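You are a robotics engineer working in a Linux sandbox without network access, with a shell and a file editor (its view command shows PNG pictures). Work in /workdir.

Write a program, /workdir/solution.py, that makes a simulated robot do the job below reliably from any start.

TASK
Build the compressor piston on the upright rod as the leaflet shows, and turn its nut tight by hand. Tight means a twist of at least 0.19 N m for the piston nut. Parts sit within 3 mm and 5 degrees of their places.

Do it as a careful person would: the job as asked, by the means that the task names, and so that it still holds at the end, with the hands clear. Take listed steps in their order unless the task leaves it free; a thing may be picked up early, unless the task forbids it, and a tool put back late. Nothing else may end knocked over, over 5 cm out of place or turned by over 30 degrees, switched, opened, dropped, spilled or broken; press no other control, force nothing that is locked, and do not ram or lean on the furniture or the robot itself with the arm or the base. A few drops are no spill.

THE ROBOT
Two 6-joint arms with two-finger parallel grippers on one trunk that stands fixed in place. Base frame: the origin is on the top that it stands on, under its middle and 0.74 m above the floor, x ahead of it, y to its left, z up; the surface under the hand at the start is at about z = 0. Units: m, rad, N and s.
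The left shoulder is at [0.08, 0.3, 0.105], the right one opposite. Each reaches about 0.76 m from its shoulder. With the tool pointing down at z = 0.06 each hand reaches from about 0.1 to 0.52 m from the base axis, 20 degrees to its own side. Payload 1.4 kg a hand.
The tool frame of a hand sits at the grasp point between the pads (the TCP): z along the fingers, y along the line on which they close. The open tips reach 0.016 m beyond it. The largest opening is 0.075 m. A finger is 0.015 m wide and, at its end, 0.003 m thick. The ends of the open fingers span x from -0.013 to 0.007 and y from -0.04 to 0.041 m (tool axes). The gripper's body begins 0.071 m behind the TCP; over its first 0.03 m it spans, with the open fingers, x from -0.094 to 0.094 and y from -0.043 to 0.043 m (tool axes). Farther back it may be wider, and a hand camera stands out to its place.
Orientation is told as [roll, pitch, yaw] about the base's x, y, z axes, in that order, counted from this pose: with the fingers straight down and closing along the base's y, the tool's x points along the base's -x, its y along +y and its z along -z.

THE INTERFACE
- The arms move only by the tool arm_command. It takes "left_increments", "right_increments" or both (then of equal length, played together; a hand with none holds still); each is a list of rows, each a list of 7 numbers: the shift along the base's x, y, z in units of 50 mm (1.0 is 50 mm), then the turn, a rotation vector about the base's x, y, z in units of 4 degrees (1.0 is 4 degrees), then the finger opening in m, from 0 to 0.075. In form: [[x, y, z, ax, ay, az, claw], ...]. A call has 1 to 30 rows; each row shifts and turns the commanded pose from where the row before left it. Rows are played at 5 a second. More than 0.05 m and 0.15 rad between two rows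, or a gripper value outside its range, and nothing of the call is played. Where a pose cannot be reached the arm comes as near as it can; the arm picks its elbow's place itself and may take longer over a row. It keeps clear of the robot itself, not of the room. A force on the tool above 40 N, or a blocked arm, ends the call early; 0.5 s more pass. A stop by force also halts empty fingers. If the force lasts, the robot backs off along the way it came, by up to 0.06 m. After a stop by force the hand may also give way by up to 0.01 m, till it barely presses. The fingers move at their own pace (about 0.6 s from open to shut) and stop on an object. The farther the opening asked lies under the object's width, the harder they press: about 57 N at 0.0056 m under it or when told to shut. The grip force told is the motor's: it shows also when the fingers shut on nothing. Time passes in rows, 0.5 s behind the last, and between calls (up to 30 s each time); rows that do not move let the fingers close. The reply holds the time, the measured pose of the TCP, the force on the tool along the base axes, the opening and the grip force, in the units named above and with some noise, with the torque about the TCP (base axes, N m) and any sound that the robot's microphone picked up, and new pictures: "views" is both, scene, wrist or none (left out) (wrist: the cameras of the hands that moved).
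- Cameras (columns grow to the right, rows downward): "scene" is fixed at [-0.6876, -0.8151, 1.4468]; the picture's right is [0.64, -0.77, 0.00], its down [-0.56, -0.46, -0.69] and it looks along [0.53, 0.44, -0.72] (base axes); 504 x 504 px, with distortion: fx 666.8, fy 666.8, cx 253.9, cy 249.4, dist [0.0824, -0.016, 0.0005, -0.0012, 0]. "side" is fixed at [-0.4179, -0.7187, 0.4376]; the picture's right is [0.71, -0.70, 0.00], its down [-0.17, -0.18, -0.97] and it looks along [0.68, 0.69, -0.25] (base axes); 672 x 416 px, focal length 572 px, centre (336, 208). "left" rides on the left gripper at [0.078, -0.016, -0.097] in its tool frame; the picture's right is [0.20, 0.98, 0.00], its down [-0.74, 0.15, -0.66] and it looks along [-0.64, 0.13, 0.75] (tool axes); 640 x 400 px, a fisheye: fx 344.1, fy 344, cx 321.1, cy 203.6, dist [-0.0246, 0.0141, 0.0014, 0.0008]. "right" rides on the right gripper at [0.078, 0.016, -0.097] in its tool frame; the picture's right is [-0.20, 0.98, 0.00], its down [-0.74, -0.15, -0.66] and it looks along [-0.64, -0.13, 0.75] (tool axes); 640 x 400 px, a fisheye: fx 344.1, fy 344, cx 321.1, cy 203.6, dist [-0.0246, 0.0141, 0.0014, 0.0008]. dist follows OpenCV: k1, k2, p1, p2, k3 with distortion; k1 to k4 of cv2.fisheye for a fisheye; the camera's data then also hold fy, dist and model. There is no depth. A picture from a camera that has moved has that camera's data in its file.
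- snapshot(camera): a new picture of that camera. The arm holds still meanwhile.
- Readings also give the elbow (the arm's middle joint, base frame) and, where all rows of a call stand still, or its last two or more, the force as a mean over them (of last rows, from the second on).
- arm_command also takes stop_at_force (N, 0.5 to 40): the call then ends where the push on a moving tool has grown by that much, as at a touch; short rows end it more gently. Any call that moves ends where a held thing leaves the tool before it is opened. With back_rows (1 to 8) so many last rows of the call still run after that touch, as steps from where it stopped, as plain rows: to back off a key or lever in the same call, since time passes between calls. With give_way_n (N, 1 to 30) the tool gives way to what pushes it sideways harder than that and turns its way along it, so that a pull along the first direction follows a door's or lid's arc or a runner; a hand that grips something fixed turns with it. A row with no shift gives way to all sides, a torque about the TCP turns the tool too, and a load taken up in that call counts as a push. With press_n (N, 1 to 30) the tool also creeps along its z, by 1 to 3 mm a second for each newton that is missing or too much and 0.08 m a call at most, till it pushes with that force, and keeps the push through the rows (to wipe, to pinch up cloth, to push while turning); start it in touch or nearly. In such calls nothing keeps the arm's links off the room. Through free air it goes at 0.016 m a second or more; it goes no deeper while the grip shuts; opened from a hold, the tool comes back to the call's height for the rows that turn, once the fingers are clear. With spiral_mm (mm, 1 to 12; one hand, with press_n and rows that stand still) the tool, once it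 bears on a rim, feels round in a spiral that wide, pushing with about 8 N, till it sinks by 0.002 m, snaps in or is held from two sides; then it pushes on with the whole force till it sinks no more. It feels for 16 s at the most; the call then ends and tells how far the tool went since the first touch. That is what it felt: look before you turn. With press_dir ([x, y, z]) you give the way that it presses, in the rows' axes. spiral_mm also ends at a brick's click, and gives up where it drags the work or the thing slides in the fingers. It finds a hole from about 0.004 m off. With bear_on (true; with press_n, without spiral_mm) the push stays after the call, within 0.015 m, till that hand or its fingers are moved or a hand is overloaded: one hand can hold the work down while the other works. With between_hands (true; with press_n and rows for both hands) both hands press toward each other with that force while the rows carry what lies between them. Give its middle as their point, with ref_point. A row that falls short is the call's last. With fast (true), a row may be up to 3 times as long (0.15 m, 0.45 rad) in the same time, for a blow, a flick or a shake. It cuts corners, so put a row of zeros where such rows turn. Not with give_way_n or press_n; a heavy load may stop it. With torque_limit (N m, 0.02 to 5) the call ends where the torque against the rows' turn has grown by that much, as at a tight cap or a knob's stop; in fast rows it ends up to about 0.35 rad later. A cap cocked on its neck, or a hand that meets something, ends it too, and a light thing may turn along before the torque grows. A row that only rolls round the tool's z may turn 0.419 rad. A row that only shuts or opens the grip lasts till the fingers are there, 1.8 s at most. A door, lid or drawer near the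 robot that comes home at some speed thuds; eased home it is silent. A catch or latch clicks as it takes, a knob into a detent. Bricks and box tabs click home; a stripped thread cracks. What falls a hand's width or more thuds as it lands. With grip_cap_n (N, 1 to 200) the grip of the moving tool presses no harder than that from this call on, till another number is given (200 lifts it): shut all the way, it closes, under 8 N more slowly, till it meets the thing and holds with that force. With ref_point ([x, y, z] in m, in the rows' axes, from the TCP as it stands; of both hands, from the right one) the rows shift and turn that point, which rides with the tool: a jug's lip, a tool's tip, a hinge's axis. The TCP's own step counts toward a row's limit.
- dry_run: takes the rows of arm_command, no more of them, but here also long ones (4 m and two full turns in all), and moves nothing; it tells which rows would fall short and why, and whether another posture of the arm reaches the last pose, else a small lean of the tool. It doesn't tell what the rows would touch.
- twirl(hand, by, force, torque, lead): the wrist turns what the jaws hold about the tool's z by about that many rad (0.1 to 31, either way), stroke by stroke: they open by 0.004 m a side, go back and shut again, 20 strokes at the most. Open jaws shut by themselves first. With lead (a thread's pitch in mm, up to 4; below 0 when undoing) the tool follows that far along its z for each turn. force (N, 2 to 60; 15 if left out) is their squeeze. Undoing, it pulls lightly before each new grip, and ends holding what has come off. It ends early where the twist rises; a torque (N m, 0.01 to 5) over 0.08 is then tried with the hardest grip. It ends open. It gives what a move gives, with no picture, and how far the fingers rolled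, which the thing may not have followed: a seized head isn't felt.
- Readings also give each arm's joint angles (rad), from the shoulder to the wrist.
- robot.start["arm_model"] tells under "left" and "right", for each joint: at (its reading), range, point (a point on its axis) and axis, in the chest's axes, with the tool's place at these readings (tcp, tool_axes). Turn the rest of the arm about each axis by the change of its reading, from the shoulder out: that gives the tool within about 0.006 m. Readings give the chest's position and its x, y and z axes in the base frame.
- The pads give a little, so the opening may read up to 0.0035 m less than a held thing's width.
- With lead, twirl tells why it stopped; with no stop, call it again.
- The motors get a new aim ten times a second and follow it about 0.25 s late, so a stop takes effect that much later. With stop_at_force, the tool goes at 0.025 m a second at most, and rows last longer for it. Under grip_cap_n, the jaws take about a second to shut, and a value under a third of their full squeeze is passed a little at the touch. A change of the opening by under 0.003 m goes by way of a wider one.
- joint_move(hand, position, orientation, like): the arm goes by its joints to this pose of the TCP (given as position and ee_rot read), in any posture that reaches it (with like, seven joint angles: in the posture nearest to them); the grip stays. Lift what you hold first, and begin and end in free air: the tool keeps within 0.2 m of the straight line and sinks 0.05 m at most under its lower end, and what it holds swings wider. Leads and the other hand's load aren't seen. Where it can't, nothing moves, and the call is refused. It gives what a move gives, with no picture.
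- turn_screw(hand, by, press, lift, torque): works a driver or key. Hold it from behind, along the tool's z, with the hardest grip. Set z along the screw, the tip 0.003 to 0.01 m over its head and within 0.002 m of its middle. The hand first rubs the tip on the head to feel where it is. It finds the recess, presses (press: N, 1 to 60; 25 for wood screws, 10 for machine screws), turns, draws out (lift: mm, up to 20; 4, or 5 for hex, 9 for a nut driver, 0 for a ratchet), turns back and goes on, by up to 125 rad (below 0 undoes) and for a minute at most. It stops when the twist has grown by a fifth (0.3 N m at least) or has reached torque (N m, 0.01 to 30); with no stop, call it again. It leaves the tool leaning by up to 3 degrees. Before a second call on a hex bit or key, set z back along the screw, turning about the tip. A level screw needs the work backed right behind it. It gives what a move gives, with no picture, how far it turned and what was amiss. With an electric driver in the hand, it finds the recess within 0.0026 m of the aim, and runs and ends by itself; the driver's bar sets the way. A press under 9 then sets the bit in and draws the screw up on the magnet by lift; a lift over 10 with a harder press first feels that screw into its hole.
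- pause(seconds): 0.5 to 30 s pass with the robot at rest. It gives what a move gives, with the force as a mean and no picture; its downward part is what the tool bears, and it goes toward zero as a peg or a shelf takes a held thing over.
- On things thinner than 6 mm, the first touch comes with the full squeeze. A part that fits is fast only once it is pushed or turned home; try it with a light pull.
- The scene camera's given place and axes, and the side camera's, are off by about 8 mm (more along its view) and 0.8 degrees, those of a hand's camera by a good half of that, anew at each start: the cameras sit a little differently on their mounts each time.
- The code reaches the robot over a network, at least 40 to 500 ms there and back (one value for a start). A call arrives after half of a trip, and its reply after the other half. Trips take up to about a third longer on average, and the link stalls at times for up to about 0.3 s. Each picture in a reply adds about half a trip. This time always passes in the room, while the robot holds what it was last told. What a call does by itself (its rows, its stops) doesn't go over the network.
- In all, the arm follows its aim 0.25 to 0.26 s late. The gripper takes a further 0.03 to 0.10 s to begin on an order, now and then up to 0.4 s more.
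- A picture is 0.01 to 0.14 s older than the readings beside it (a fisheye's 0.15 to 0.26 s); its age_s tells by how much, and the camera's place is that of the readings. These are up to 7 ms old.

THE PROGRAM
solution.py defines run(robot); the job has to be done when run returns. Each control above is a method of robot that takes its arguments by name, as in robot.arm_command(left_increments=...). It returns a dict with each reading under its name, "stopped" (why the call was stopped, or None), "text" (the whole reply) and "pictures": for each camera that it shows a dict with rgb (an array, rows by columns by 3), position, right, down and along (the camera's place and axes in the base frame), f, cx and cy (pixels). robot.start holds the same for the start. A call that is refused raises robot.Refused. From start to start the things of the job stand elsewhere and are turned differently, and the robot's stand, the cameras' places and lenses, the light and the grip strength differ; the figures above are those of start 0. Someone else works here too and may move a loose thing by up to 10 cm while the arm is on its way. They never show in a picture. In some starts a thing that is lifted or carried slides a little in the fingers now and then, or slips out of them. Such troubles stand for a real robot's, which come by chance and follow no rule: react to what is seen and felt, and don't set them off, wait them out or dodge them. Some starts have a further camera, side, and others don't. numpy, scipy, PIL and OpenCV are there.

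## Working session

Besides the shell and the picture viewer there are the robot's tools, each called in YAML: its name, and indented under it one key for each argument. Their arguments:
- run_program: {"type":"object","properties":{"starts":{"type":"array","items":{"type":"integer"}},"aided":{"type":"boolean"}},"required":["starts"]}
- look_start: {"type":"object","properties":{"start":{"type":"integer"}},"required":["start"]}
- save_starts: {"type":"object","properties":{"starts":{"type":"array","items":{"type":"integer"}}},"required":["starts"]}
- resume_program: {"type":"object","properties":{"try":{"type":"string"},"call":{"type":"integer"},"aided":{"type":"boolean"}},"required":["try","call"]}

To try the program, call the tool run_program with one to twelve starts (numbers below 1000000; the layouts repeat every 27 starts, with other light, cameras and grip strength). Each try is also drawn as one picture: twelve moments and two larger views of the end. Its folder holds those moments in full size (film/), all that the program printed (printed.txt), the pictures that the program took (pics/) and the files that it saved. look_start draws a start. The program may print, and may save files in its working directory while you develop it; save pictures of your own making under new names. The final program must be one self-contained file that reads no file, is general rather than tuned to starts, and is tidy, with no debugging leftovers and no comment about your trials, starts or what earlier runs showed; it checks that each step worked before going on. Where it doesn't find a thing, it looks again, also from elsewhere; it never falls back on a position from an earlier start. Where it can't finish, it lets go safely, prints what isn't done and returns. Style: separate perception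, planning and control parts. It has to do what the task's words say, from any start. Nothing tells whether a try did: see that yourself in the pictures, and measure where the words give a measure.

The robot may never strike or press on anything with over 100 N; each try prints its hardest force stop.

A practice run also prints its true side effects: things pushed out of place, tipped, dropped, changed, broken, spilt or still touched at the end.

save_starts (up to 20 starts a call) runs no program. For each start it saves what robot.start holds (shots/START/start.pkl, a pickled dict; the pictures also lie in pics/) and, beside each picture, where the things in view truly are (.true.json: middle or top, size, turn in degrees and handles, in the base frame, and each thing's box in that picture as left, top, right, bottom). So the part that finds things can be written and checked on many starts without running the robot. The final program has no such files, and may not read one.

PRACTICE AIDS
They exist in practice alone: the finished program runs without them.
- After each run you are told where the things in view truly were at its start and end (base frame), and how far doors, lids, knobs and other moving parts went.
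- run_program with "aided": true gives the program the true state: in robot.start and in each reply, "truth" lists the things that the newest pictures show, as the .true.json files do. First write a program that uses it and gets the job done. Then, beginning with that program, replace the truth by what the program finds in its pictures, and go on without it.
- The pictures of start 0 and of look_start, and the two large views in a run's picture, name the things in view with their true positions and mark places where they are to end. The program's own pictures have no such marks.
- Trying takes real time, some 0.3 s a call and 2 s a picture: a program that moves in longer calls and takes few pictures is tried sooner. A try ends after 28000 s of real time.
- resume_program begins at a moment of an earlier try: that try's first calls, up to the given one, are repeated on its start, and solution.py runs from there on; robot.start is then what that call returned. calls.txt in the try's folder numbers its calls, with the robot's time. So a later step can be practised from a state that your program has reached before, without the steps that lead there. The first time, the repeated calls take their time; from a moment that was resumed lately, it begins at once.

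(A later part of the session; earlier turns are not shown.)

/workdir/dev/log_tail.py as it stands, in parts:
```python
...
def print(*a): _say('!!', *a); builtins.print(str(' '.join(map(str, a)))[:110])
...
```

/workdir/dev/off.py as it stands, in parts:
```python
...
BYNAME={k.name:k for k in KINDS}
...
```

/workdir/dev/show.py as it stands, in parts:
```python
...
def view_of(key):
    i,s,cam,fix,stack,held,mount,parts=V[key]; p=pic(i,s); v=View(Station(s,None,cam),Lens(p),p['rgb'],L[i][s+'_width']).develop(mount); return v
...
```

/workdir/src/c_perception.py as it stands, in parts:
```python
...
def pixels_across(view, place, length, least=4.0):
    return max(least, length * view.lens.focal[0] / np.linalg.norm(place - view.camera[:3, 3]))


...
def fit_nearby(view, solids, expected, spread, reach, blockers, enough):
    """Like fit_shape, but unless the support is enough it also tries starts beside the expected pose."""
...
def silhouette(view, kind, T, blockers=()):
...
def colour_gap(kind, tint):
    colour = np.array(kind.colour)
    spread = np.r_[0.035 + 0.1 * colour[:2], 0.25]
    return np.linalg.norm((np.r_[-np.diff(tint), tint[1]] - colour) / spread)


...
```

```bash
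cd /workdir && cat src/e_planning.py
```

```text
# =============================================================================================
# Planning
# =============================================================================================

# ---- Keeping clear: the arm is modelled as balls (rows of x, y, z, radius), the things as columns ----

# Slices of a finger: z in the tool frame, x of its far edge, and its thickness.
FINGER_SLICES = [(0.0157, -0.008, 0.003), (0.002, -0.018, 0.005), (-0.012, -0.028, 0.0075), (-0.026, -0.038, 0.013),
                 (-0.040, -0.050, 0.020), (-0.047, -0.068, 0.023), (-0.053, -0.094, 0.025)]


def finger_balls(opening):
    rows = []
    for z, far, thick in FINGER_SLICES:
        rim = [(x, thick) for x in np.linspace(TIP[0], far, 2 + int((TIP[0] - far) / 0.016))] + [(TIP[0], 0.0), (far, 0.0)]
        rows += [(x, sign * (opening / 2 + y), z, 0.0) for sign in (1, -1) for x, y in rim]
    return np.array(rows)


def palm_balls():
    return np.array([(x, y, -0.068, 0.008) for x in np.linspace(-0.087, -0.001, 9) for y in np.linspace(-0.036, 0.036, 7)])


def body_balls(side):
    """The gripper's body, its wrist and its camera."""
    rows = [(x, y, -0.083, 0.018) for x in (-0.077, -0.044, -0.011) for y in (-0.026, 0.0, 0.026)]
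    rows += [(-0.044, 0.0, z, 0.033) for z in (-0.12, -0.15, -0.18)]
    rows += [(0.078, -0.016, -0.097, 0.018), (0.05, -0.016, -0.112, 0.012), (0.022, -0.012, -0.125, 0.012)]
    return np.array(rows) * [1, SIDES[side], 1, 1]


def link_balls(points):
    """The upper arm and the forearm, from the points on the joints' axes."""
    shares = np.linspace(0.0, 1.0, 7)[:, None]
    upper, fore = (points[..., None, i, :] * (1 - shares) + points[..., None, i + 1, :] * shares for i in (1, 2))
    centres = np.concatenate([upper, fore, points[..., 4:5, :]], -2)
    return np.concatenate([centres, np.full(centres.shape[:-1] + (1,), 0.04)], -1)


def load_balls(kind, hold):
    """A part that is held at a pose in the tool frame."""
    rim = np.vstack([circle(kind.radius, height, 10)[0] for height in (0.0, kind.height)] + [np.zeros(3)])
    return np.c_[apply(hold, rim), np.zeros(len(rim))]


def placed(T, balls):
    centres = apply(T, balls[:, :3])
    return np.concatenate([centres, np.broadcast_to(balls[:, 3:], centres.shape[:-1] + (1,))], -1)


def gap_between(balls, others):
    apart = np.linalg.norm(balls[..., :, None, :3] - others[..., None, :, :3], axis=-1)
    return (apart - balls[..., :, None, 3] - others[..., None, :, 3]).min((-1, -2))


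def gap_to_column(balls, across, top):
    """The least gap between balls and a column, given their level distance from its wall."""
    above = balls[..., 2] - top
    outside = np.hypot(np.maximum(across, 0.0), np.maximum(above, 0.0))
    return (outside + np.minimum(np.maximum(across, above), 0.0) - balls[..., 3]).min(-1)


def other_side(side):
    return next(name for name in SIDES if name != side)


class Scene:
    """The obstacles for one arm: all that is known on the table, and the other arm in its given posture."""
    LEAFLET_HEIGHT, LEAFLET_SLOPE = 0.27, 0.1
    TRUNK = [(np.zeros(3), 0.06, 0.12), (np.array([-0.04, 0.0, 0.0]), 0.05, 0.7)]

    def __init__(self, world, side, other_joints, without=None):
        self.world, self.side, self.arm = world, side, world.arms[side]
        tool, points, _ = world.arms[other_side(side)].linkage(other_joints)
        self.other = np.vstack([link_balls(points), placed(tool, body_balls(other_side(side))),
                                placed(tool, finger_balls(OPEN)[::6] + [0, 0, 0, 0.015])])
        self.leaflet = world.leaflet_distance()
        self.columns = self.TRUNK + [(arm.chain.base, 0.06, 0.04) for arm in world.arms.values()]
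        self.columns += [(part.place, part.kind.radius, part.place[2] + part.kind.height) for part in world.parts if part is not without]
        if world.fixture:
            self.columns += [(world.fixture.place, radius, top) for radius, top in
                             ((0.026 if world.stack else 0.016, world.stack_top), (0.007, SHOULDER), (0.0055, ROD_TOP))]

    def gap_to_things(self, balls):
        gaps = [gap_to_column(balls, np.linalg.norm(balls[..., :2] - place[:2], axis=-1) - radius, top)
                for place, radius, top in self.columns]
        if self.world.fixture:
            local = np.abs(apply(inverse(self.world.fixture.pose), balls[..., :3])[..., :2])
            for box in (PLATE, (BLOCK[0] + 0.008, BLOCK[1] + 0.008, BLOCK[2])):
                beyond = local - box[:2]
                across = np.linalg.norm(np.maximum(beyond, 0.0), axis=-1) + np.minimum(beyond.max(-1), 0.0)
                gaps.append(gap_to_column(balls, across, box[2]))
        cells = np.round((balls[..., :2] - TABLE_GRID[0, 0, :2]) / CELL).astype(int)
        across = self.leaflet[tuple(np.moveaxis(np.clip(cells, 0, np.array(self.leaflet.shape) - 1), -1, 0))]
        gaps.append(gap_to_column(balls, across + self.LEAFLET_SLOPE * balls[..., 2] * (across > 0), self.LEAFLET_HEIGHT))
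        return np.min(gaps, 0)

    def clearance(self, q, opening=None, load=None):
        """The least gap around the arm in each posture. With no opening, the fingers are left out."""
        tool, points, _ = self.arm.linkage(q + self.arm.error(q))
        links, body, palm = link_balls(points), placed(tool, body_balls(self.side)), placed(tool, palm_balls())
        extras = [balls for balls in (opening and finger_balls(opening), load) if balls is not None]
        hand = np.concatenate([body, palm] + [placed(tool, balls) for balls in extras], -2)
        coarse = np.concatenate([body] + [placed(tool, balls[::3]) for balls in extras], -2)
        shoulder = np.array([[*self.arm.chain.base[:2], z, 0.06] for z in (0.02, 0.07)])
        return np.min([(body[..., 2] - body[..., 3]).min(-1) + 0.003, self.gap_to_things(hand),
                       self.gap_to_things(links[..., 3:, :]) - 0.01, gap_between(links, self.other) - 0.02,
                       gap_between(coarse, self.other) - 0.02, gap_between(coarse, shoulder) - 0.018,
                       gap_between(coarse, links[..., :5, :]) - 0.015], 0)

    def rate(self, poses, opening=None, load=None):
        """Postures for rows of poses, and a score for each row: 0 at best, minus infinity where it can't be done."""
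        q, room = self.arm.solve(poses)
        room, gap = room.min(-1), np.full(len(q), -1.0)
        reached = room > 0.05
        if reached.any():
            gap[reached] = self.clearance(q[reached], opening, load).min(-1)
        score = 100 * np.minimum(gap - 0.013, 0.0) + 4 * np.minimum(room - 0.22, 0.0)
        return q, np.where(gap > 0.002, score, -np.inf)


# ---- Poses ----

LEANS = np.array([-0.3, -0.15, 0.0, 0.15, 0.3, 0.38, 0.46, 0.54, 0.62, 0.7, 0.78, 0.84])
HOVER, STANDOFF, RAISE = 0.022, 0.04, 0.04
SURVEY = [(0.3, 0.30, 0.17, 0.2, 0.0), (0.4, 0.19, 0.16, 0.0, 0.1), (-0.15, 0.17, 0.14, -0.05, 0.0), (-0.7, 0.17, 0.16, 0.05, 0.0),
          (-1.1, 0.17, 0.15, 0.0, -0.5), (-0.75, 0.22, 0.24, 0.4, 0.0), (-0.2, 0.30, 0.22, 0.35, 0.0), (0.2, 0.36, 0.08, 0.6, 0.0)]
PARKED = (0.35, 0.28, 0.22, 0.4, 0.0)


def polar_pose(arm, side, outward, radius, height, lean, twist):
    """A tool pose told from an arm's own base, with angles counted away from the robot's middle."""
    sign = SIDES[side]
    return pose(arm.chain.base + radius * heading(sign * outward) + height * UP, attitude(sign * (outward + twist), lean))


def parked_posture(world, side):
    return world.arms[side].solve(polar_pose(world.arms[side], side, *PARKED))[0]


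def grip_pose(kind, place, yaw, lean):
    """The tool poses at which the fingertips straddle an upright part."""
    axes = attitude(yaw, lean)
    share = np.interp(lean, [-0.3, 0.3], [0.15, 0.85])[..., None]
    contact = np.einsum("...ij,...j->...i", axes, share * TIP + (1 - share) * FAR_TIP)
    lowest = np.minimum(axes[..., 2, :] @ TIP, axes[..., 2, :] @ FAR_TIP)
    return pose(place - contact * [1, 1, 0] + np.multiply.outer(kind.grip_height - lowest, UP), axes)


def backed_off(tool, height=STANDOFF):
    return shifted(tool, height * (UP - 0.5 * heading(yaw_of(tool))))


def carrying(hold, place, yaw):
    """The tool poses that put a held part upright at a place, with the fingers pointing toward yaw."""
    axes = rotation(np.multiply.outer(yaw - yaw_of(hold[:3, :3].T), UP)) @ hold[:3, :3].T
    return pose(place - axes @ hold[:3, 3], axes)


def usual_hold(kind, lean):
    return inverse(grip_pose(kind, np.zeros(3), 0.0, lean))


def opening_for(kind):
    return min(OPEN, kind.grip_width + 0.019)


# ---- Choices ----

@dataclass
class Grip:
    side: str
    part: Thing
    yaw: float
    lean: float
    score: float

    @property
    def pose(self):
        return grip_pose(self.part.kind, self.part.place, self.yaw, self.lean)

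    def likeness(self, other):
        same = self.side == other.side and self.part is other.part
        return same * np.exp(-((self.yaw - other.yaw) / 0.4) ** 2 - ((self.lean - other.lean) / 0.2) ** 2)


def working_scene(world, side, without=None):
    return Scene(world, side, parked_posture(world, other_side(side)), without)


def plan_mounting(scene, kind, hold):
    """The best yaw at which to lower a held part onto the rod, and its score."""
    world = scene.world
    turns = np.linspace(-0.75, 0.75, 7)
    yaws = scene.arm.chain.bearing(world.fixture.place) + turns
    heights = np.linspace(world.seat_of(kind), ROD_TOP + HOVER, 3)
    _, score = scene.rate(np.stack([carrying(hold, world.fixture.place + z * UP, yaws) for z in heights], 1))
    score = score - 0.5 * np.abs(turns)
    return yaws[score.argmax()], score.max()


@dataclass
class Strokes:
    """How the nut is turned: the hand, which leans, swings clockwise round the rod from the first yaw to the last."""
    side: str
    lean: float
    first: float
    last: float

    def pose(self, place, yaw):
        return grip_pose(NUT, place + 0.002 * UP, yaw, self.lean)

    def start_for(self, spin):
        """The earliest yaw at which the jaws meet two flats of the nut."""
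        return min(self.first, self.first + 0.15 - (self.first + 0.15 - spin) % (np.pi / 3))


def plan_strokes(world, nut):
    """The arm, lean and range of yaw that give the widest strokes with ease, or None."""
    best = (-np.inf, None)
    for side, arm in world.arms.items():
        scene, yaws = working_scene(world, side, nut), arm.chain.bearing(nut.place) + np.radians(np.arange(90, -91, -5))
        for lean in LEANS[LEANS > 0.2]:
            way = Strokes(side, lean, 0.0, 0.0)
            tools = np.stack([way.pose(world.fixture.place + z * UP, yaws) for z in (world.stack_top + 0.01, THREAD_TOP + 0.01)], 1)
            score = scene.rate(tools, opening_for(NUT))[1]
            for steps, worth in ((26, 3.0), (23, 2.7), (14, 0.0)):
                windows = np.lib.stride_tricks.sliding_window_view(score, steps + 1)
                eases = windows.min(1) + windows.mean(1) + worth - lean
                start = eases.argmax()
                best = max(best, (eases[start], replace(way, first=yaws[start], last=yaws[start + steps])), key=lambda entry: entry[0])
    return best[1]


def rate_grips(scene, part, leans):
    """All ways to take a part with the given leans."""
    bearing = scene.arm.chain.bearing(part.place)
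    turns = np.linspace(-1.6, 1.6, 17)
    if part.kind is NUT:
        turns = wrapped(spin_of(part.pose) - bearing, np.pi / 3) + np.arange(-2, 3) * np.pi / 3
    turn, lean = (x.ravel() for x in np.meshgrid(turns, leans))
    tool = grip_pose(part.kind, part.place, bearing + turn, lean)
    _, scores = scene.rate(np.stack([tool, backed_off(tool), shifted(tool, RAISE * UP)], 1), opening_for(part.kind))
    return [Grip(scene.side, part, bearing + t, l, score - 0.25 * t ** 2) for t, l, score in zip(turn, lean, scores) if score > -np.inf]


def plan_grips(world, kind, tried, to_mount=True):
    """The ways to take a part of a kind, best first: so that it can go on the rod, or else in any way."""
    grips = []
    for side in SIDES:
        worth = {lean: -0.5 * abs(lean - 0.3) for lean in LEANS}
        if to_mount:
            scene = working_scene(world, side)
            worth = {lean: plan_mounting(scene, kind, usual_hold(kind, lean))[1] - 0.8 * lean for lean in LEANS[LEANS > 0.2]}
        leans = [lean for lean in worth if worth[lean] > -np.inf]
        for part in world.loose(kind) if leans else []:
            grips += [replace(grip, score=grip.score + worth[grip.lean])
                      for grip in rate_grips(working_scene(world, side, part), part, leans)]
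    return sorted(grips, key=lambda grip: 2.0 * sum(grip.likeness(other) for other in tried) - grip.score)


def plan_set_down(scene, kind, hold):
    """The tool pose that sets a held part down at a free spot from where it is easy to take again."""
    chain, sign = scene.arm.chain, SIDES[scene.side]
    outward, radius = (x.ravel() for x in np.meshgrid(np.linspace(-1.1, 0.2, 14), np.linspace(0.24, 0.42, 7)))
    spots = chain.base + radius[:, None] * heading(sign * outward)
    approach = spots[:, None] - np.multiply.outer([0.0, 0.06, 0.12], heading(sign * outward)).swapaxes(0, 1)
    free = scene.gap_to_things(np.concatenate([approach, np.zeros(approach.shape[:-1] + (1,))], -1) + [0, 0, 0.001, 0])
    cells = np.round((spots[:, :2] - TABLE_GRID[0, 0, :2]) / CELL).astype(int)
    on_table = cv2.erode(scene.world.bare.astype(np.uint8), np.ones((25, 25)))[tuple(cells.T)] > 0
    tool = carrying(hold, spots, sign * outward)
    _, score = scene.rate(np.stack([tool, backed_off(tool), shifted(tool, RAISE * UP)], 1), opening_for(kind), load_balls(kind, hold))
    score = score + 20 * np.minimum(free, 0.06) - 3 * np.abs(radius - 0.35) - 2.0 * ~on_table
    return tool[score.argmax()] if score.max() > -np.inf else None


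def plan_look(world, spot):
    """The arm and posture whose camera has the best view of a spot, or None."""
    best = (-np.inf, None, None)
    turn, lean, distance = (x.ravel() for x in np.meshgrid(np.linspace(-1.5, 1.5, 7), [-0.7, -0.45, -0.2, 0.05, 0.3], [0.2, 0.27, 0.36]))
    for side, arm in world.arms.items():
        axes = attitude(arm.chain.bearing(spot) + turn, lean)
        sight = axes @ arm.mount[:3, :3] @ np.array([0.0, -0.3, 0.95])
        tool = pose(spot - distance[:, None] * sight - axes @ arm.mount[:3, 3], axes)
        scene = working_scene(world, side)
        q, score = scene.rate(tool[:, None], OPEN)
        lines = spot + 0.01 * UP - (distance[:, None] * np.linspace(0.1, 0.8, 15))[..., None] * sight[:, None]
        hidden = scene.gap_to_things(np.concatenate([lines, np.zeros(lines.shape[:-1] + (1,))], -1)) < 0.0
        score = score - 0.3 * np.abs(turn) - 3 * distance - sight[:, 2] - 2.0 * hidden
        score[tool[:, 2, 3] < 0.08] = -np.inf
        best = max(best, (score.max(), side, q[score.argmax(), 0]), key=lambda entry: entry[0])
    return best[1:] if best[0] > -np.inf else None


def plan_watch(world, side, busy_postures):
    """The posture from which an arm's camera sees the rod from the side while the other arm works there."""
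    arm, rod = world.arms[side], world.fixture.place
    turn, lean, distance = (x.ravel() for x in np.meshgrid(np.linspace(-0.9, 0.9, 13), [0.3, 0.45, 0.6], [0.23, 0.26, 0.3, 0.34]))
    yaw = arm.chain.bearing(rod) + turn
    axes = attitude(yaw, lean)
    tool = pose(rod + 0.115 * UP - distance[:, None] * (axes @ arm.mount[:3, 2]) - axes @ arm.mount[:3, 3], axes)
    rated = [Scene(world, side, busy).rate(tool[:, None], OPEN) for busy in busy_postures]
    across = np.abs(np.cos(yaw - yaw_of(world.arms[other_side(side)].true_tool(busy_postures[0]))))
    score = np.min([score for _, score in rated], 0) - 1.5 * across ** 2 - 0.2 * np.abs(turn) - 6 * distance - np.abs(lean - 0.5)
    return rated[0][0][score.argmax(), 0] if score.max() > -np.inf else None


# ---- Paths ----

def between(a, b, spacing):
    return np.linspace(a, b, 2 + int(np.abs(b - a).max() / spacing))


def plan_route(scene, start, goal, opening, load=None):
    """Postures that lead from start to goal along straight lines in joint space, or None."""
    chain = scene.arm.chain
    ends = scene.clearance(np.stack([start, goal]), opening, load)

    def is_clear(a, b):
        path = between(a, b, 0.025)
        far = np.linalg.norm(path[:, None] - np.stack([start, goal]), axis=-1)
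        needed = np.minimum(0.014, (ends - 0.002 + 0.03 * far).min(1))
        height = scene.arm.true_tool(path)[:, 2, 3]
        return np.all(scene.clearance(path, opening, load) >= needed) and height.min() > min(0.05, height[0], height[-1]) - 0.005

    if is_clear(start, goal):
        return [goal]
    shapes = [(0.3, 0.12, 0.4), (0.2, 0.14, 0.1), (0.4, 0.13, 0.6), (0.22, 0.22, 0.3), (0.32, 0.26, 0.55), (0.42, 0.26, 0.7), (0.3, 0.32, 0.9)]
    raised = chain.solve(np.stack([polar_pose(scene.arm, scene.side, 0.0, *shape, 0.0) for shape in shapes]))[0]
    vias = [np.r_[turn, q[1:]] for q in raised for turn in (start[0], (start[0] + goal[0]) / 2, goal[0])]
    for end in (start, goal):
        tool = chain.forward(end)[0]
        q, room = chain.solve(np.stack([shifted(tool, 0.06 * UP), shifted(tool, 0.13 * UP), backed_off(tool, 0.08),
                                        shifted(tool, -0.07 * heading(yaw_of(tool)))]), end)
        vias += list(q[room > 0.03])
    nodes = np.array([start, goal] + vias)
    nodes = nodes[np.r_[True, True, scene.clearance(nodes[2:], opening, load) > 0.01]]
    lengths = np.linalg.norm((nodes[:, None] - nodes) * [1.0, 1.0, 1.0, 0.6, 0.4, 0.3], axis=-1) + 0.1
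    lengths[0, 1], passed = 0.0, set()
    while True:
        before = dijkstra(lengths, indices=0, return_predecessors=True)[1]
        if before[1] < 0:
            return None
        route = [1]
        while route[0] != 0:
            route.insert(0, before[route[0]])
        for a, b in zip(route, route[1:]):
            if (a, b) not in passed and not is_clear(nodes[a], nodes[b]):
                lengths[a, b] = 0.0
                break
            passed.add((a, b))
        else:
            return list(nodes[route[1:]])
```

```bash
cd /workdir && sed -n 1,290p src/f_control.py
```

```text
# =============================================================================================
# Control
# =============================================================================================

class Trouble(Exception):
    """A step did not go as planned."""


class Link:
    """The connection to the robot, and its latest reply."""
    ROWS_A_CALL = 30

    def __init__(self, robot):
        self.robot, self.reply = robot, robot.start

    def play(self, rows, views="none", **options):
        """Plays each side's rows. Tells why they ended early, or None."""
        count = len(next(iter(rows.values())))
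        for first in range(0, count, self.ROWS_A_CALL):
            last = first + self.ROWS_A_CALL
            increments = {f"{side}_increments": own[first:last] for side, own in rows.items()}
            try:
                self.reply = self.robot.arm_command(**increments, views=views if last >= count else "none", **options)
            except self.robot.Refused as refusal:
                return str(refusal)
            why = self.reply["stopped"] or next((line for line in self.reply["text"].splitlines() if "out of reach" in line), None)
            if why:
                return why
        return None


class Hand:
    """One arm as the motors see it: its readings, the pose it was last told (its aim), and plain moves."""
    STRIDE, SWING = 0.04, 0.13

    def __init__(self, link, side):
        start = link.reply
        self.link, self.side = link, side
        self.chain = Chain(start["arm_model"][side], pose(start["chest position"], np.transpose(start["chest axes"])))
        self.lens = Lens(start["pictures"][side])
        picture = start["pictures"][side]
        axes = Rotation.from_matrix(np.transpose([picture["right"], picture["down"], picture["along"]])).as_matrix()
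        self.told_mount = inverse(self.read) @ pose(picture["position"], axes)
        self.aim, self.opening = self.read, OPEN

    def reading(self, name):
        return self.link.reply[f"{self.side}_{name}"]

    @property
    def read(self):
        return pose(self.reading("position"), Rotation.from_euler("xyz", self.reading("ee_rot")).as_matrix() @ FINGERS_DOWN)

    @property
    def joints(self):
        return self.chain.solve(self.read, np.array(self.reading("joint angles"))[self.chain.used])[0]

    def view(self):
        return View(Station(self.side, self.joints), self.lens, self.link.reply["pictures"][self.side]["rgb"], self.reading("width"))

    def rows_needed(self, step, pace=1.0):
        return max(1, int(np.ceil(max(np.linalg.norm(step[:3]) / self.STRIDE, np.linalg.norm(step[3:]) / self.SWING) / pace)))

    def rows_to(self, goal, count):
        step = difference(goal, self.aim) / count
        self.aim = goal
        return [np.r_[step[:3] / 0.05, np.degrees(step[3:]) / 4, self.opening].tolist()] * count

    def play(self, goals, pace=1.0, rest=0, **options):
        """Moves the aim through poses, then rests for some rows. Tells why that ended early, or None."""
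        rows = []
        for goal in goals:
            rows += self.rows_to(goal, self.rows_needed(difference(goal, self.aim), pace))
        why = self.link.play({self.side: rows + self.rows_to(self.aim, 1) * rest}, **options)
        if why:
            self.aim = self.read
        return why

    def move(self, goals, **options):
        why = self.play(goals, **options)
        if why:
            raise Trouble(f"the {self.side} arm's move ended early: {why}")

    def shift(self, step, **options):
        self.move([nudged(self.aim, step)], **options)

    def follow(self, postures):
        path = [self.joints]
        for q in postures:
            tools = self.chain.forward(np.linspace(path[-1], q, 21))[0]
            count = self.rows_needed(20 * np.abs(difference(tools[1:], tools[:-1])).max(0))
            path += list(np.linspace(path[-1], q, count + 1)[1:])
        self.move(self.chain.forward(np.array(path[1:]))[0])

    def set_fingers(self, opening):
        self.opening = opening
        self.move([], rest=1)

    def take_picture(self):
        self.move([], rest=1, views="wrist")
        return self.view()


@dataclass
class Held:
    """A part in the fingers, with its pose in the frame of that hand's camera."""
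    hand: Hand
    kind: Kind
    seen_as: np.ndarray


class Worker:
    """Moves that draw on what is known: looking, travelling, and steering the hands to true poses."""

    def __init__(self, robot):
        self.link = Link(robot)
        self.hands = {side: Hand(self.link, side) for side in SIDES}
        self.world, self.held = None, None

    def arm(self, hand):
        return self.world.arms[hand.side]

    def tool(self, hand):
        return self.arm(hand).true_tool(hand.joints)

    @property
    def hold(self):
        return self.arm(self.held.hand).mount @ self.held.seen_as

    @property
    def held_pose(self):
        return self.tool(self.held.hand) @ self.hold

    def scene(self, hand, without=None):
        return Scene(self.world, hand.side, self.hands[other_side(hand.side)].joints, without)

    # ---- Looking ----

    def survey(self):
        """Sweeps both cameras over the table, finds the things and calibrates the arms."""
        views = {side: [hand.view()] for side, hand in self.hands.items()}
        for shape in SURVEY:
            goals = {hand: polar_pose(hand, side, *shape) for side, hand in self.hands.items()}
            count = max(hand.rows_needed(difference(goal, hand.aim)) for hand, goal in goals.items())
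            rows = {hand.side: hand.rows_to(goal, count) + hand.rows_to(goal, 1) for hand, goal in goals.items()}
            if self.link.play(rows, views="wrist"):
                for hand in self.hands.values():
                    hand.aim = hand.read
                continue
            for side, hand in self.hands.items():
                views[side].append(hand.view())
        self.world = World({side: ArmEstimate(hand.chain, fit_mount(views[side], hand.told_mount)) for side, hand in self.hands.items()})
        self.world.discover(views["left"] + views["right"])

    def look(self, hand):
        """Takes a picture and learns from it, also how the held part sits. Gives the view and the things found."""
        view, blockers = self.arm(hand).locate(hand.take_picture()), []
        if self.held and self.held.hand is hand:
            fit = fit_aloft(view, self.held.kind, view.camera @ self.held.seen_as, self.world.blockers(view))
            if fit:
                self.held.seen_as = inverse(view.camera) @ fit.pose
            blockers = [(self.held.kind.solids, view.camera @ self.held.seen_as)]
        return view, self.world.take_in(view, blockers)

    def look_from_two_sides(self, hand, kind, expected):
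        """The pose of a part at the rod, seen by the working hand's camera and by the other's, or None."""
        watcher = self.hands[other_side(hand.side)]
        why = self.link.play({each.side: each.rows_to(each.aim, 1) for each in (hand, watcher)}, views="wrist")
        if why:
            raise Trouble(f"the arms did not hold still: {why}")
        own, side = (self.arm(each).locate(each.view()) for each in (hand, watcher))
        fingers, tool = finger_balls(hand.reading("width"))[:, :3], self.tool(hand)
        side.cover(apply(tool, fingers[(fingers[:, 1] * (inverse(tool) @ side.camera)[1, 3] > 0) & (fingers[:, 2] > -0.045)]))
        found = self.world.triangulate([own, side], kind, expected)
        if self.held and found is not None:
            self.held.seen_as = inverse(own.camera) @ found
        return found

    def search(self, is_found, around):
        """Looks over the table, nearest spots first, till something is found."""
        spots = np.array([(x, y, 0.0) for x in np.arange(0.0, 0.61, 0.1) for y in np.arange(-0.45, 0.46, 0.1)])
        spots = sorted(spots, key=lambda spot: around(spot))
        while spots and not is_found():
            spot = spots.pop(0)
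            plan = plan_look(self.world, spot)
            if plan is None:
                continue
            hand = self.hands[plan[0]]
            try:
                self.take_turn(hand)
                self.travel(hand, plan[1], OPEN)
                view = self.look(hand)[0]
            except Trouble as trouble:
                print(trouble)
                continue
            spots = [other for other in spots if not self.world.shows(view, other)]
        return is_found()

    # ---- Moving ----

    def is_gripping(self):
        return self.held.hand.reading("width") > 0.005

    def check_grip(self):
        width = self.held.hand.reading("width")
        if abs(width + 0.001 - self.held.kind.grip_width) > 0.0035:
            raise Trouble(f"it is not gripped as it should be: the fingers are {width * 1000:.0f} mm apart")

    def travel(self, hand, goal, opening=None):
        """Goes to a posture along a clear route; an empty hand takes on the given opening."""
        if self.held and self.held.hand is hand:
            route = plan_route(self.scene(hand), hand.joints, goal, self.held.kind.grip_width, load_balls(self.held.kind, self.hold))
        else:
            hand.opening = opening
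            route = plan_route(self.scene(hand), hand.joints, goal, opening)
        if route is None:
            raise Trouble(f"there is no clear way for the {hand.side} arm")
        hand.follow(route)

    def posture_for(self, hand, tool, near=None):
        q, room = self.arm(hand).solve(tool, near)
        if room < 0.0:
            raise Trouble(f"the {hand.side} arm can't reach the pose that is needed")
        return q

    def reading_for(self, hand, tool):
        return hand.chain.forward(self.posture_for(hand, tool, hand.joints))[0]

    def park(self, hand):
        parked = parked_posture(self.world, hand.side)
        if np.abs(hand.joints - parked).max() > 0.08:
            self.travel(hand, parked, OPEN)

    def take_turn(self, hand):
        self.park(self.hands[other_side(hand.side)])

    def steer(self, hand, tool, gain=1.0):
        """Shifts the aim by what lies between the tool and a true pose, sideways only by a share. Gives the error left."""
        goal = self.reading_for(hand, tool)
        hand.shift(difference(goal, hand.read) * [gain, gain, 1.0, gain, gain, gain], pace=0.6)
        return difference(hand.read, goal)

    def settle(self, hand, tool, tolerance=0.001):
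        for gain in (1.0, 0.7, 0.6, 0.5, 0.5):
            error = self.steer(hand, tool, gain)
            if np.abs(error[:3]).max() < tolerance and np.abs(error[3:]).max() < 0.015:
                break

    def glide(self, hand, tools, **options):
        """Moves the aim by the steps between true poses, so that a push that is on stays on."""
        readings, q = [], hand.joints
        for tool in tools:
            q = self.posture_for(hand, tool, q)
            readings.append(hand.chain.forward(q)[0])
        lead = difference(hand.aim, readings[0])
        return hand.play([nudged(reading, lead) for reading in readings[1:]], **options)


class Builder(Worker):
    """The job: fetches each part in the leaflet's order, puts it on the rod, and runs the nut down."""
    TRIES, MOST_STROKES = 7, 60
    TWIST_STOP, TWIST_TIGHT = 0.3, 0.36

    def __init__(self, robot):
        super().__init__(robot)
        self.failed_grips = []

    def build(self):
        self.survey()
        self.search(lambda: self.world.fixture and not self.world.missing(), self.world.least_seen)
        if not self.world.fixture:
            raise Trouble("the rod was not found")
        self.assemble()

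    def assemble(self):
        for kind in LEAFLET_ORDER[len(self.world.stack):]:
            self.install(kind)

    def install(self, kind):
        """Mounts the next part, with new tries after a trouble."""
        for _ in range(self.TRIES):
            try:
                if kind is not NUT or not self.world.nut:
                    self.fetch(kind)
                    self.put_on()
                return self.screw_down() if kind is NUT else None
            except Trouble as trouble:
                print(f"{kind.name}: {trouble}")
            try:
```

```bash
cd /workdir && sed -n 290,545p src/f_control.py; cat dev/build.py dev/log_tail.py dev/off.py dev/show.py
```

```text
            try:
                self.empty_hands()
                self.find_strays()
            except Trouble as trouble:
                print(f"{kind.name}: {trouble}")
        raise Trouble(f"the {kind.name} could not be mounted")

    def empty_hands(self):
        if self.held:
            self.world.last_loss = self.held_pose[:3, 3]
            if self.is_gripping():
                self.set_down()
            self.held = None
        for hand in self.hands.values():
            if hand.opening == 0.0:
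                self.let_go(hand, OPEN)

    def find_strays(self):
        self.search(lambda: not self.world.missing(), lambda spot: np.linalg.norm(spot - self.world.last_loss))

    def withdraw(self):
        """Lets go safely and takes both hands clear of the work."""
        for step in (self.empty_hands, *[lambda hand=hand: self.park(hand) for hand in self.hands.values()]):
            try:
                step()
            except Trouble as trouble:
                print(trouble)

    # ---- Taking a part ----

    def fetch(self, kind):
        """Ends holding a part of this kind in a way that lets it go onto the rod."""
        if self.held:
            return self.check_grip()
        if not self.search(lambda: self.world.loose(kind), self.world.least_seen):
            raise Trouble("it was not found")
        grips = plan_grips(self.world, kind, self.failed_grips) or plan_grips(self.world, kind, self.failed_grips, to_mount=False)
        if not grips:
            raise Trouble("there is no way to take it")
        self.failed_grips.append(grips[0])
        self.pick(grips[0])
        if plan_mounting(self.scene(self.held.hand), kind, self.hold)[1] == -np.inf:
            raise Trouble("it has to be taken in another way")

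    def pick(self, grip):
        hand, part = self.hands[grip.side], grip.part
        self.take_turn(hand)
        self.travel(hand, self.posture_for(hand, backed_off(grip.pose)), opening_for(part.kind))
        self.sight_part(hand, grip)
        self.steer(hand, shifted(grip.pose, 0.012 * UP))
        self.steer(hand, shifted(grip.pose, 0.005 * UP), 0.7)
        self.sight_part(hand, grip)
        self.settle(hand, grip.pose)
        hand.set_fingers(0.0)
        self.world.parts.remove(part)
        self.held = Held(hand, part.kind, inverse(self.tool(hand) @ self.arm(hand).mount) @ part.pose)
        self.check_grip()
        hand.shift(np.r_[RAISE * UP, 0, 0, 0], pace=0.4)
        self.look(hand)
        self.check_grip()

    def sight_part(self, hand, grip):
        if grip.part not in self.look(hand)[1]:
            self.world.forget(grip.part)
            raise Trouble("it is no longer where it was")
        if grip.part.kind is NUT:
            grip.yaw += wrapped(spin_of(grip.part.pose) - grip.yaw, np.pi / 3)
        if self.scene(hand, grip.part).rate(grip.pose[None, None], opening_for(grip.part.kind))[1][0] == -np.inf:
            raise Trouble("there is no room for the fingers after all")

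    def set_down(self):
        """Puts the held part on a free spot of the table."""
        hand, kind = self.held.hand, self.held.kind
        if np.linalg.norm((self.held_pose - self.world.fixture.pose)[:2, 3]) < 0.03:
            hand.shift(np.r_[(ROD_TOP + HOVER - self.held_pose[2, 3]) * UP, 0, 0, 0], pace=0.4)
        self.take_turn(hand)
        tool = plan_set_down(self.scene(hand), kind, self.hold)
        if tool is None:
            raise Trouble("there is no free spot for it")
        self.travel(hand, self.posture_for(hand, shifted(tool, RAISE * UP)))
        self.look(hand)
        tool = carrying(self.hold, (tool @ self.hold)[:3, 3] * [1, 1, 0], yaw_of(tool))
        for height in (0.012, 0.003, -0.003):
            self.steer(hand, shifted(tool, height * UP))
        self.world.parts.append(Thing.on_table(kind, self.held_pose))
        self.let_go(hand, opening_for(kind))
        self.look(hand)

    # ---- Putting a part on the rod ----

    def over_rod(self, height, yaw):
        return carrying(self.hold, self.world.fixture.place + height * UP, yaw)

    def carry_over(self, yaw):
        """Brings the held part over the rod, and the other hand's camera to its side."""
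        hand, watcher = self.held.hand, self.hands[other_side(self.held.hand.side)]
        postures = [self.posture_for(hand, self.over_rod(z, yaw)) for z in (ROD_TOP + HOVER, self.world.seat_of(self.held.kind))]
        self.travel(hand, postures[0])
        self.check_grip()
        watching = plan_watch(self.world, watcher.side, postures)
        if watching is not None:
            self.travel(watcher, watching, OPEN)

    def locate_held(self):
        self.check_grip()
        return self.look_from_two_sides(self.held.hand, self.held.kind, self.held_pose)

    def line_up(self, yaw):
        """Brings the held part from above to just over the place where it has to find its way."""
        hand, mouth = self.held.hand, self.world.mouth_of(self.held.kind)
        if self.held_pose[2, 3] > mouth + 0.03:
            self.steer(hand, self.over_rod(ROD_TOP + 0.01, yaw))
        self.steer(hand, self.over_rod(mouth + 0.011, yaw))
        self.locate_held()
        for height, gain in ((0.006, 1.0), (0.004, 0.6), (0.003, 0.5), (0.003, 0.5), (0.003, 0.5)):
            error = self.steer(hand, self.over_rod(mouth + height, yaw), gain)
            if height < 0.005 and np.linalg.norm(error[:2]) < 0.0008 and np.abs(error[3:]).max() < 0.012:
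                break

    def rub(self, radius):
        """Takes the held part to the rod's axis and once round it, with the push that is on."""
        hand = self.held.hand
        centre = shifted(hand.aim, 0.7 * (self.world.fixture.place - self.held_pose[:3, 3]) * [1, 1, 0])
        hand.move([centre, *shifted(centre, circle(radius, 0.0, 10)[0]), centre])

    def slide_down(self, yaw):
        """Lowers the held part with a light push, rubbing it round where it sticks. Tells whether it reached its seat."""
        hand, kind = self.held.hand, self.held.kind
        seat, narrows = self.world.seat_of(kind), min(self.world.mouth_of(kind), SHOULDER)
        radii = [0.002, 0.003, 0.004, 0.0055]
        told = height = self.held_pose[2, 3]
        while height > seat + 0.0015:
            target = max(seat - 0.006, height - (0.008 if height > narrows - 0.003 else 0.018))
            why = self.glide(hand, [self.over_rod(told, yaw), self.over_rod(target, yaw)], pace=0.2)
            if why:
                raise Trouble(f"the way down ended early: {why}")
            told, before, height = target, height, self.held_pose[2, 3]
            if height > max(before - 0.002, seat + 0.0015):
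                if height < seat + 0.003 or not radii:
                    break
                self.rub(radii.pop(0))
                height = self.held_pose[2, 3]
        self.check_grip()
        return height < seat + 0.003

    def is_seated(self, T, kind):
        return T is not None and tilt_of(T) < 0.06 and np.abs(
            T[:3, 3] - self.world.fixture.place - self.world.seat_of(kind) * UP).max() < 0.002

    def put_on(self):
        hand, kind = self.held.hand, self.held.kind
        yaw = plan_mounting(self.scene(hand), kind, self.hold)[0]
        self.carry_over(yaw)
        for _ in range(4):
            self.line_up(yaw)
            if self.slide_down(yaw) or self.is_seated(self.locate_held(), kind):
                break
            print(f"{kind.name}: it did not go home, so it is lifted and lined up anew")
            self.steer(hand, self.over_rod(self.world.mouth_of(kind) + 0.02, yaw))
        else:
            raise Trouble("it does not go onto the rod")
        seated = self.world.on_axis(kind, self.world.seat_of(kind), spin_of(self.held_pose))
        self.let_go(hand, OPEN)
        if not self.is_seated(self.look_from_two_sides(hand, kind, seated.pose), kind):
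            raise Trouble("it does not sit in its place")
        self.world.add_to_stack(seated)

    def let_go(self, hand, opening):
        self.held = None
        hand.set_fingers(opening)
        hand.move([backed_off(hand.aim, 0.02), backed_off(hand.aim, 0.05)], pace=0.5)

    # ---- Turning the nut ----

    def screw_down(self):
        """Runs the nut down its thread stroke by stroke, and turns it tight."""
        world = self.world
        strokes = plan_strokes(world, world.nut)
        if strokes is None:
            raise Trouble("neither arm can turn the nut")
        hand = self.hands[strokes.side]
        self.take_turn(hand)
        tool = strokes.pose(world.nut.place, strokes.start_for(spin_of(world.nut.pose)))
        self.travel(hand, self.posture_for(hand, backed_off(tool, 0.03)), opening_for(NUT))
        self.look(hand)
        self.steer(hand, shifted(tool, 0.012 * UP))
        limit, stopped = self.TWIST_STOP, False
        for count in range(self.MOST_STROKES):
            if stopped or count % 3 == 0:
                self.look(hand)
            yaw = self.grip_nut(hand, strokes)
            if stopped and world.nut.place[2] < world.stack_top + 0.0012:
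                if self.tighten(hand, strokes, yaw):
                    break
            else:
                limit = min(limit + 0.1 * stopped, 2 * self.TWIST_STOP)
                stopped = self.turn_nut(hand, strokes, yaw, strokes.last, torque_limit=limit)
            hand.set_fingers(opening_for(NUT))
            self.swing(hand, strokes, yaw_of(self.tool(hand)), strokes.start_for(spin_of(world.nut.pose)))
        else:
            raise Trouble("it does not come tight")
        self.let_go(hand, opening_for(NUT))

    def swing(self, hand, strokes, start, end, sink=0.0, **options):
        """Swings the hand round the rod from one yaw to another. Tells why that ended early, or None."""
        end = start + wrapped(end - start)
        shares = np.linspace(0.0, 1.0, 2 + int(abs(end - start) / 0.12))
        return self.glide(hand, strokes.pose(self.world.nut.place - np.outer(sink * shares, UP), start + (end - start) * shares), **options)

    def grip_nut(self, hand, strokes):
        """Shuts the jaws on two flats of the nut. Gives the hand's yaw."""
        yaw = strokes.start_for(spin_of(self.world.nut.pose))
        self.settle(hand, strokes.pose(self.world.nut.place, yaw), 0.0015)
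        hand.set_fingers(0.0)
        if abs(hand.reading("width") + 0.001 - NUT.grip_width) > 0.002:
            raise Trouble("the jaws did not meet the nut's flats")
        return yaw

    def turn_nut(self, hand, strokes, start, end, **options):
        """Turns the gripped nut and follows it down the thread. Tells whether the twist stopped that."""
        world = self.world
        why = self.swing(hand, strokes, start, end, PITCH * (start - end) / (2 * np.pi), **options)
        yaw = start + wrapped(yaw_of(self.tool(hand)) - start)
        world.move_nut(max(world.stack_top, world.nut.place[2] - PITCH * (start - yaw) / (2 * np.pi)), yaw)
        if why and "torque" not in why:
            raise Trouble(f"the stroke ended early: {why}")
        return bool(why)

    def twist(self, hand):
        """The torque about the rod with which the nut resists the hand."""
        arm = self.tool(hand)[:3, 3] - self.world.nut.place
        return hand.reading("wrist_torque")[2] + np.cross(arm, hand.reading("force"))[2]

    def tighten(self, hand, strokes, yaw):
        """Turns on in small steps till the nut bears the full twist. Tells whether it did."""
        hand.move([], rest=3)
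        idle, twists = max(0.0, self.twist(hand)), [0.0, 0.0]
        while yaw > strokes.last and min(twists[-2:]) < self.TWIST_TIGHT:
            step = 0.012 + max(0.0, self.TWIST_TIGHT - twists[-1]) / 7
            self.turn_nut(hand, strokes, yaw, yaw - step, rest=3)
            yaw, twists = yaw - step, twists + [self.twist(hand) - idle]
            if hand.reading("width") > NUT.grip_width + 0.0005:
                return max(twists) > 0.75 * self.TWIST_TIGHT
        return min(twists[-2:]) >= self.TWIST_TIGHT


def run(robot):
    builder = Builder(robot)
    try:
        builder.build()
    except Trouble as trouble:
        print(f"Not done: {trouble}")
    builder.withdraw()
import glob,sys
src=''.join(open(f).read() for f in sorted(glob.glob('/workdir/src/*.py')))
tail=''.join(("_RESUME = '/workdir/%s'\n"%f) if f.endswith('.pkl') else open(f).read() for f in sys.argv[1:])
open('/workdir/solution.py','w').write(src.rstrip('\n')+'\n'+('\n\n'+tail if tail else ''))
import pickle, time, traceback, builtins
np.set_printoptions(precision=1, suppress=True, linewidth=220)
_LOG, _TXT, _B = [], [], [None]
def _say(*a): _TXT.append(' '.join(str(x) for x in a))
def print(*a): _say('!!', *a); builtins.print(str(' '.join(map(str, a)))[:110])
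class _Tap:
    def __init__(s, robot): s.robot, s.start, s.Refused = robot, robot.start, robot.Refused; _LOG.append(s.slim(robot.start, {}))
    def slim(s, r, k):
        r = dict(r, args=k); r['pictures'] = {n: dict(p, rgb=cv2.imencode('.png', p['rgb'], [cv2.IMWRITE_PNG_COMPRESSION, 1])[1]) for n, p in r.get('pictures', {}).items() if n in SIDES}; return r
    def __getattr__(s, name):
        def call(**k):
            r = getattr(s.robot, name)(**k); _LOG.append(s.slim(r, k)); return r
        return call
def _state(b, hand):
    s = '#%d t%.0f %s F%s Tz%.2f w%.1f lag%s' % (len(_LOG) - 1, b.link.reply['time_s'], hand.side[0], np.round(hand.reading('force')).astype(int), hand.reading('wrist_torque')[2], hand.reading('width') * 1000, np.round(difference(hand.read, hand.aim) * 1000).astype(int))
    if b.held and b.held.hand is hand and b.world.fixture:
        T = b.held_pose
        if np.linalg.norm(T[:2, 3] - b.world.fixture.place[:2]) < 0.02: s += ' part%s tilt%s' % ((T[:3, 3] - b.world.fixture.place) * 1000, np.degrees(T[:2, 2]))
    return s
def _wrap(cls, name, after):
    f = getattr(cls, name)
    def g(*a, **k):
        out = f(*a, **k); after(out, *a, **k); return out
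    setattr(cls, name, g)
_fit_aloft = fit_aloft
def fit_aloft(view, kind, expected, blockers):
    f = _fit_aloft(view, kind, expected, blockers)
    if f: _say('   aloft %s sup %.2f seen %.2f moved' % (view.station.side[0], f.support, f.seen), (f.pose[:3, 3] - expected[:3, 3]) * 1000, np.degrees(f.pose[:2, 2] - expected[:2, 2]))
    else: _say('   aloft None', view.station.side[0])
    return f
def _keep(w, view, part=None):
    if w.fixture is not None: _B.append((len(_LOG) - 1, view.station.side, view.camera.copy(), w.fixture.pose, [(k.name, z) for k, z in w.stack], part, w.arms[view.station.side].mount, [(p.kind.name, p.pose) for p in w.parts]))
def _truth(kind, T):
    ts = [t for t in _LOG[-1].get('truth', []) if t['name'] == kind.name]
    t = min(ts, key=lambda t: np.linalg.norm(t['centre'] - T[:3, 3]), default=None)
    return t and 'TRUE %s tilt %s' % ((np.array(t['centre']) - kind.height / 2 * UP) * 1000, t['tilt'])
_take_in = World.take_in
def _ti(w, view, blockers=()):
    before, n = view.camera.copy(), list(w.parts); out = _take_in(w, view, blockers); held = _B[0].held
    ref = before[:3, 3] + 0.125 * before[:3, 2]
    _say('   view found', len(out), 'fix' * (w.fixture in out), 'shift', (apply(view.camera @ inverse(before), [ref])[0] - ref) * 1000,
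         *['NEW %s %s' % (p.kind.name, p.place[:2] * 1000) for p in w.parts if p not in n], *['GONE %s %s' % (p.kind.name, p.place[:2] * 1000) for p in n if p not in w.parts])
    _keep(w, view, held and (held.kind.name, held.seen_as.copy()))
    return out
World.take_in = _ti
def _tri(T, w, views, kind, expected):
    for v in views: _keep(w, v, (kind.name, inverse(v.camera) @ (expected if T is None else T)))
    if T is not None: _say('   #%d TRI' % (len(_LOG) - 1), (T[:3, 3] - w.fixture.place) * 1000, np.degrees(T[:2, 2]), 'moved', (T[:3, 3] - expected[:3, 3]) * 1000, 'chi', np.array([(s.misfit()[0] ** 2).sum() for s in w.sightings if s.station in [v.station for v in views] and s.thing not in w.parts]), _truth(kind, T))
_wrap(World, 'triangulate', _tri)
_wrap(Hand, 'play', lambda out, hand, *a, **k: _say(' ', _state(_B[0], hand), 'pic' * ('views' in k), out or ''))
def _before(cls, name, say):
    f = getattr(cls, name)
    def g(*a, **k):
        _say(name.upper(), say(*a, **k)); return f(*a, **k)
    setattr(cls, name, g)
_before(Builder, 'pick', lambda b, g: '%s %s at %s lean %.2f yaw %.2f score %.1f' % (g.part.kind.name, g.side, g.part.place[:2] * 1000, g.lean, g.yaw, g.score))
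for _n in ('empty_hands', 'find_strays', 'tighten', 'set_down', 'rub', 'line_up', 'slide_down', 'let_go', 'carry_over', 'survey', 'search'): _before(Builder, _n, lambda *a, **k: '')
def _save(b, kind):
    pickle.dump((b.world, {s: (h.aim, h.opening) for s, h in b.hands.items()}, len(_LOG) - 1), open('state_%d.pkl' % len(b.world.stack), 'wb')); _flush()
    return '%s after call %d' % (kind.name, len(_LOG) - 1)
def _flush(): open('dev.txt', 'w').write('\n'.join(_TXT))
_before(Builder, 'install', _save)
def _nut(b, hand, strokes):
    t = [t for t in _LOG[-1].get('truth', []) if t['name'] == NUT.name]
    return 'z %.1f spin %.0f' % (b.world.nut.place[2] * 1000, np.degrees(spin_of(b.world.nut.pose))), t and (t[0]['centre'][2] - 0.0065, t[0]['yaw'], t[0]['tilt'])
_wrap(Builder, 'grip_nut', lambda out, b, *a, **k: _say('NUT', 'yaw %.0f' % np.degrees(out), *_nut(b, *a, **k)))
_wrap(Builder, 'turn_nut', lambda out, b, hand, *a, **k: _say('    twist %.2f yaw %.1f' % (b.twist(hand), np.degrees(yaw_of(b.tool(hand))))))
_ps = plan_strokes
def plan_strokes(*a): r = _ps(*a); _say('STROKES', r); return r
_RESUME = globals().get('_RESUME')
if _RESUME:
    def _build(b):
        b.world, aims, _ = pickle.load(open(_RESUME, 'rb')); names = {k.name: k for k in KINDS}
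        for t in b.world.parts + [s.thing for s in b.world.sightings]:
            if t.kind: t.kind = names[t.kind.name]
        b.world.stack = [(names[k.name], z) for k, z in b.world.stack]
        for s, h in b.hands.items(): h.aim, h.opening = aims[s]
        b.assemble()
    Builder.build = _build
    def _hand(h, link, side, f=Hand.__init__):
        now, link.reply = link.reply, pickle.load(open(_RESUME.rsplit('/', 1)[0] + '/start.pkl', 'rb')); f(h, link, side); link.reply = now
    Hand.__init__ = _hand
_init = Builder.__init__
def _bi(b, robot): _B[0] = b; _init(b, robot)
Builder.__init__ = _bi
_run = run
def run(robot):
    t0, c0 = time.time(), time.process_time()
    import sys, types; m = sys.modules[World.__module__] = types.ModuleType(World.__module__); m.__dict__.update(globals())
    pickle.dump(pickle.load(open(_RESUME.rsplit('/', 1)[0] + '/start.pkl', 'rb')) if _RESUME else robot.start, open('start.pkl', 'wb'))
    try: _run(_Tap(robot))
    except Exception: print(traceback.format_exc()[-100:]); _say(traceback.format_exc())
    b = _B[0]
    builtins.print('built', b.world and len(b.world.stack), 'sim %.0f real %.0f cpu %.0f calls %d' % (b.link.reply['time_s'], time.time() - t0, time.process_time() - c0, len(_LOG)))
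    open('dev.txt', 'w').write('\n'.join(_TXT)); pickle.dump(_LOG, open('log.pkl', 'wb')); pickle.dump(_B[1:], open('views.pkl', 'wb'))
import sys,pickle,glob,time; sys.path.insert(0,'/workdir')
from solution import *
sys.modules['<run_path>']=sys.modules['solution']; from builtins import print
np.set_printoptions(precision=2,suppress=True,linewidth=200)
def tool_of(r,s): return pose(r[s+'_position'],Rotation.from_euler('xyz',r[s+'_ee_rot']).as_matrix()@FINGERS_DOWN)
def cam_of(p): return pose(p['position'],Rotation.from_matrix(np.array([p['right'],p['down'],p['along']]).T).as_matrix())
def draw(view,items,sc=1.5):
    im=cv2.resize(view.rgb[:,:,::-1],None,fx=sc,fy=sc,interpolation=cv2.INTER_CUBIC)
    for solids,T,col in items:
        for u in view.project(visible_edges(view,solids,T)[0]): 
            x,y=np.round((u+.5)*sc-.5).astype(int); im[y,x]=col
    return np.ascontiguousarray(im[::-1,::-1])
BYNAME={k.name:k for k in KINDS}
def load_world(f):
    w=pickle.load(open(f,'rb'))
    for t in w.parts+[s.thing for s in w.sightings]:
        if t.kind: t.kind=BYNAME[t.kind.name]
    w.stack=[(BYNAME[k.name],z) for k,z in w.stack]
    return w
# show.py rundir call [call...] : draws the program's beliefs on logged pictures
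from off import *
d=sys.argv[1]; L=pickle.load(open(d+'/log.pkl','rb')); V={'%d%s'%(v[0],v[1][0]):v for v in pickle.load(open(d+'/views.pkl','rb'))}
def pic(i,s): p=dict(L[i]['pictures'][s]); p['rgb']=cv2.imdecode(p['rgb'],1); return p
def view_of(key):
    i,s,cam,fix,stack,held,mount,parts=V[key]; p=pic(i,s); v=View(Station(s,None,cam),Lens(p),p['rgb'],L[i][s+'_width']).develop(mount); return v
if __name__=='__main__':
    ims=[]; crop='c' in sys.argv; bare='b' in sys.argv
    for i in [k for a in sys.argv[2:] for k in V if k==a or k[:-1]==a]:
        _,s,cam,fix,stack,held,mount,parts=V[i]; v=view_of(i)
        items=[(FIXTURE+[x for k,z in stack for x in lifted(BYNAME[k].solids,z)],fix,(0,255,255))]+[(BYNAME[k].solids,T,(0,255,0)) for k,T in parts]
        if held: items.append((BYNAME[held[0]].solids,cam@held[1],(255,0,255)))
        im=draw(v,[] if bare else items,2.0 if crop else 1.0)
        if crop:
            c=(v.lens.size-v.lens.project(held[1][:3,3] if held else apply(inverse(mount),[[0,0,0.02]])[0]))*2; x,y=int(np.clip(c[0],190,1090)),int(np.clip(c[1],130,500)); im=im[y-130:y+170,x-190:x+190]
        ims.append(cv2.putText(np.ascontiguousarray(im),str(i),(5,18),0,.6,(0,255,255),2))
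    n=4 if crop else 2
    while len(ims)%n and len(ims)>n: ims.append(ims[0]*0)
    cv2.imwrite('dev/t.png',np.vstack([np.hstack(ims[i:i+n]) for i in range(0,len(ims),n)]))
```

```bash
cd /workdir && export OMP_NUM_THREADS=1 && ls runs/ && cat > dev/t20.py <<'E'
from show import *
for key in sys.argv[2:]:
    i,s,cam,fix,stack,held,mount,parts=V[key]; v=view_of(key)
    # use previous view's parts
    keys=list(V); prev=V[keys[keys.index(key)-1]]
    for k,T in prev[7]:
        if np.linalg.norm(T[:3,3]-cam[:3,3])<0.16:
            kind=BYNAME[k]
            fit=fit_nearby(v,kind.solids,T,[0.004]*3+[0.015,0.015,0.1],pixels_across(v,T[:3,3],0.003),[],0.8)
            if fit:
                o=silhouette(v,kind,fit.pose)
                print(key,k,T[:3,3]*1000,'sup %.2f seen %.2f in %.2f around %.2f gap %.1f'%(fit.support,fit.seen,o.inside,o.around,colour_gap(kind,o.tint)),o.tint,(fit.pose-T)[:3,3]*1000)
            else: print(key,k,None)
E
cd dev && python t20.py ../runs/015_start8 112r 129r 136r; cd ..; python dev/show.py runs/015_start8 109 112 129 136
```

```text
002_start1
003_start0
004_start0
005_start0
006_start0
006_start1
006_start10
006_start11
006_start12
006_start14
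006_start17
006_start2
006_start3
006_start4
006_start5
006_start8
007_start0
007_start1
007_start2
008_start0
008_start2
009_start0
009_start2
010_start0
010_start2
011_start0
011_start2
012_start0
012_start2
013_start2
014_start2
015_start1
015_start11
015_start3
015_start4
015_start5
015_start8
112r sealing ring [ 388.09 -321.91    0.  ] sup 0.85 seen 1.00 in 0.98 around 0.22 gap 5.2 [-1.53 -1.62 -1.71] [-0.13  0.01  0.1 ]
129r sealing ring [ 387.85 -321.7     0.  ] sup 0.87 seen 1.00 in 0.97 around 0.22 gap 5.3 [-1.54 -1.62 -1.7 ] [-0.01  0.17 -0.04]
136r sealing ring [ 388.18 -321.57    0.  ] sup 0.88 seen 1.00 in 0.98 around 0.22 gap 5.1 [-1.52 -1.6  -1.7 ] [ 0.44  0.07 -0.21]
```

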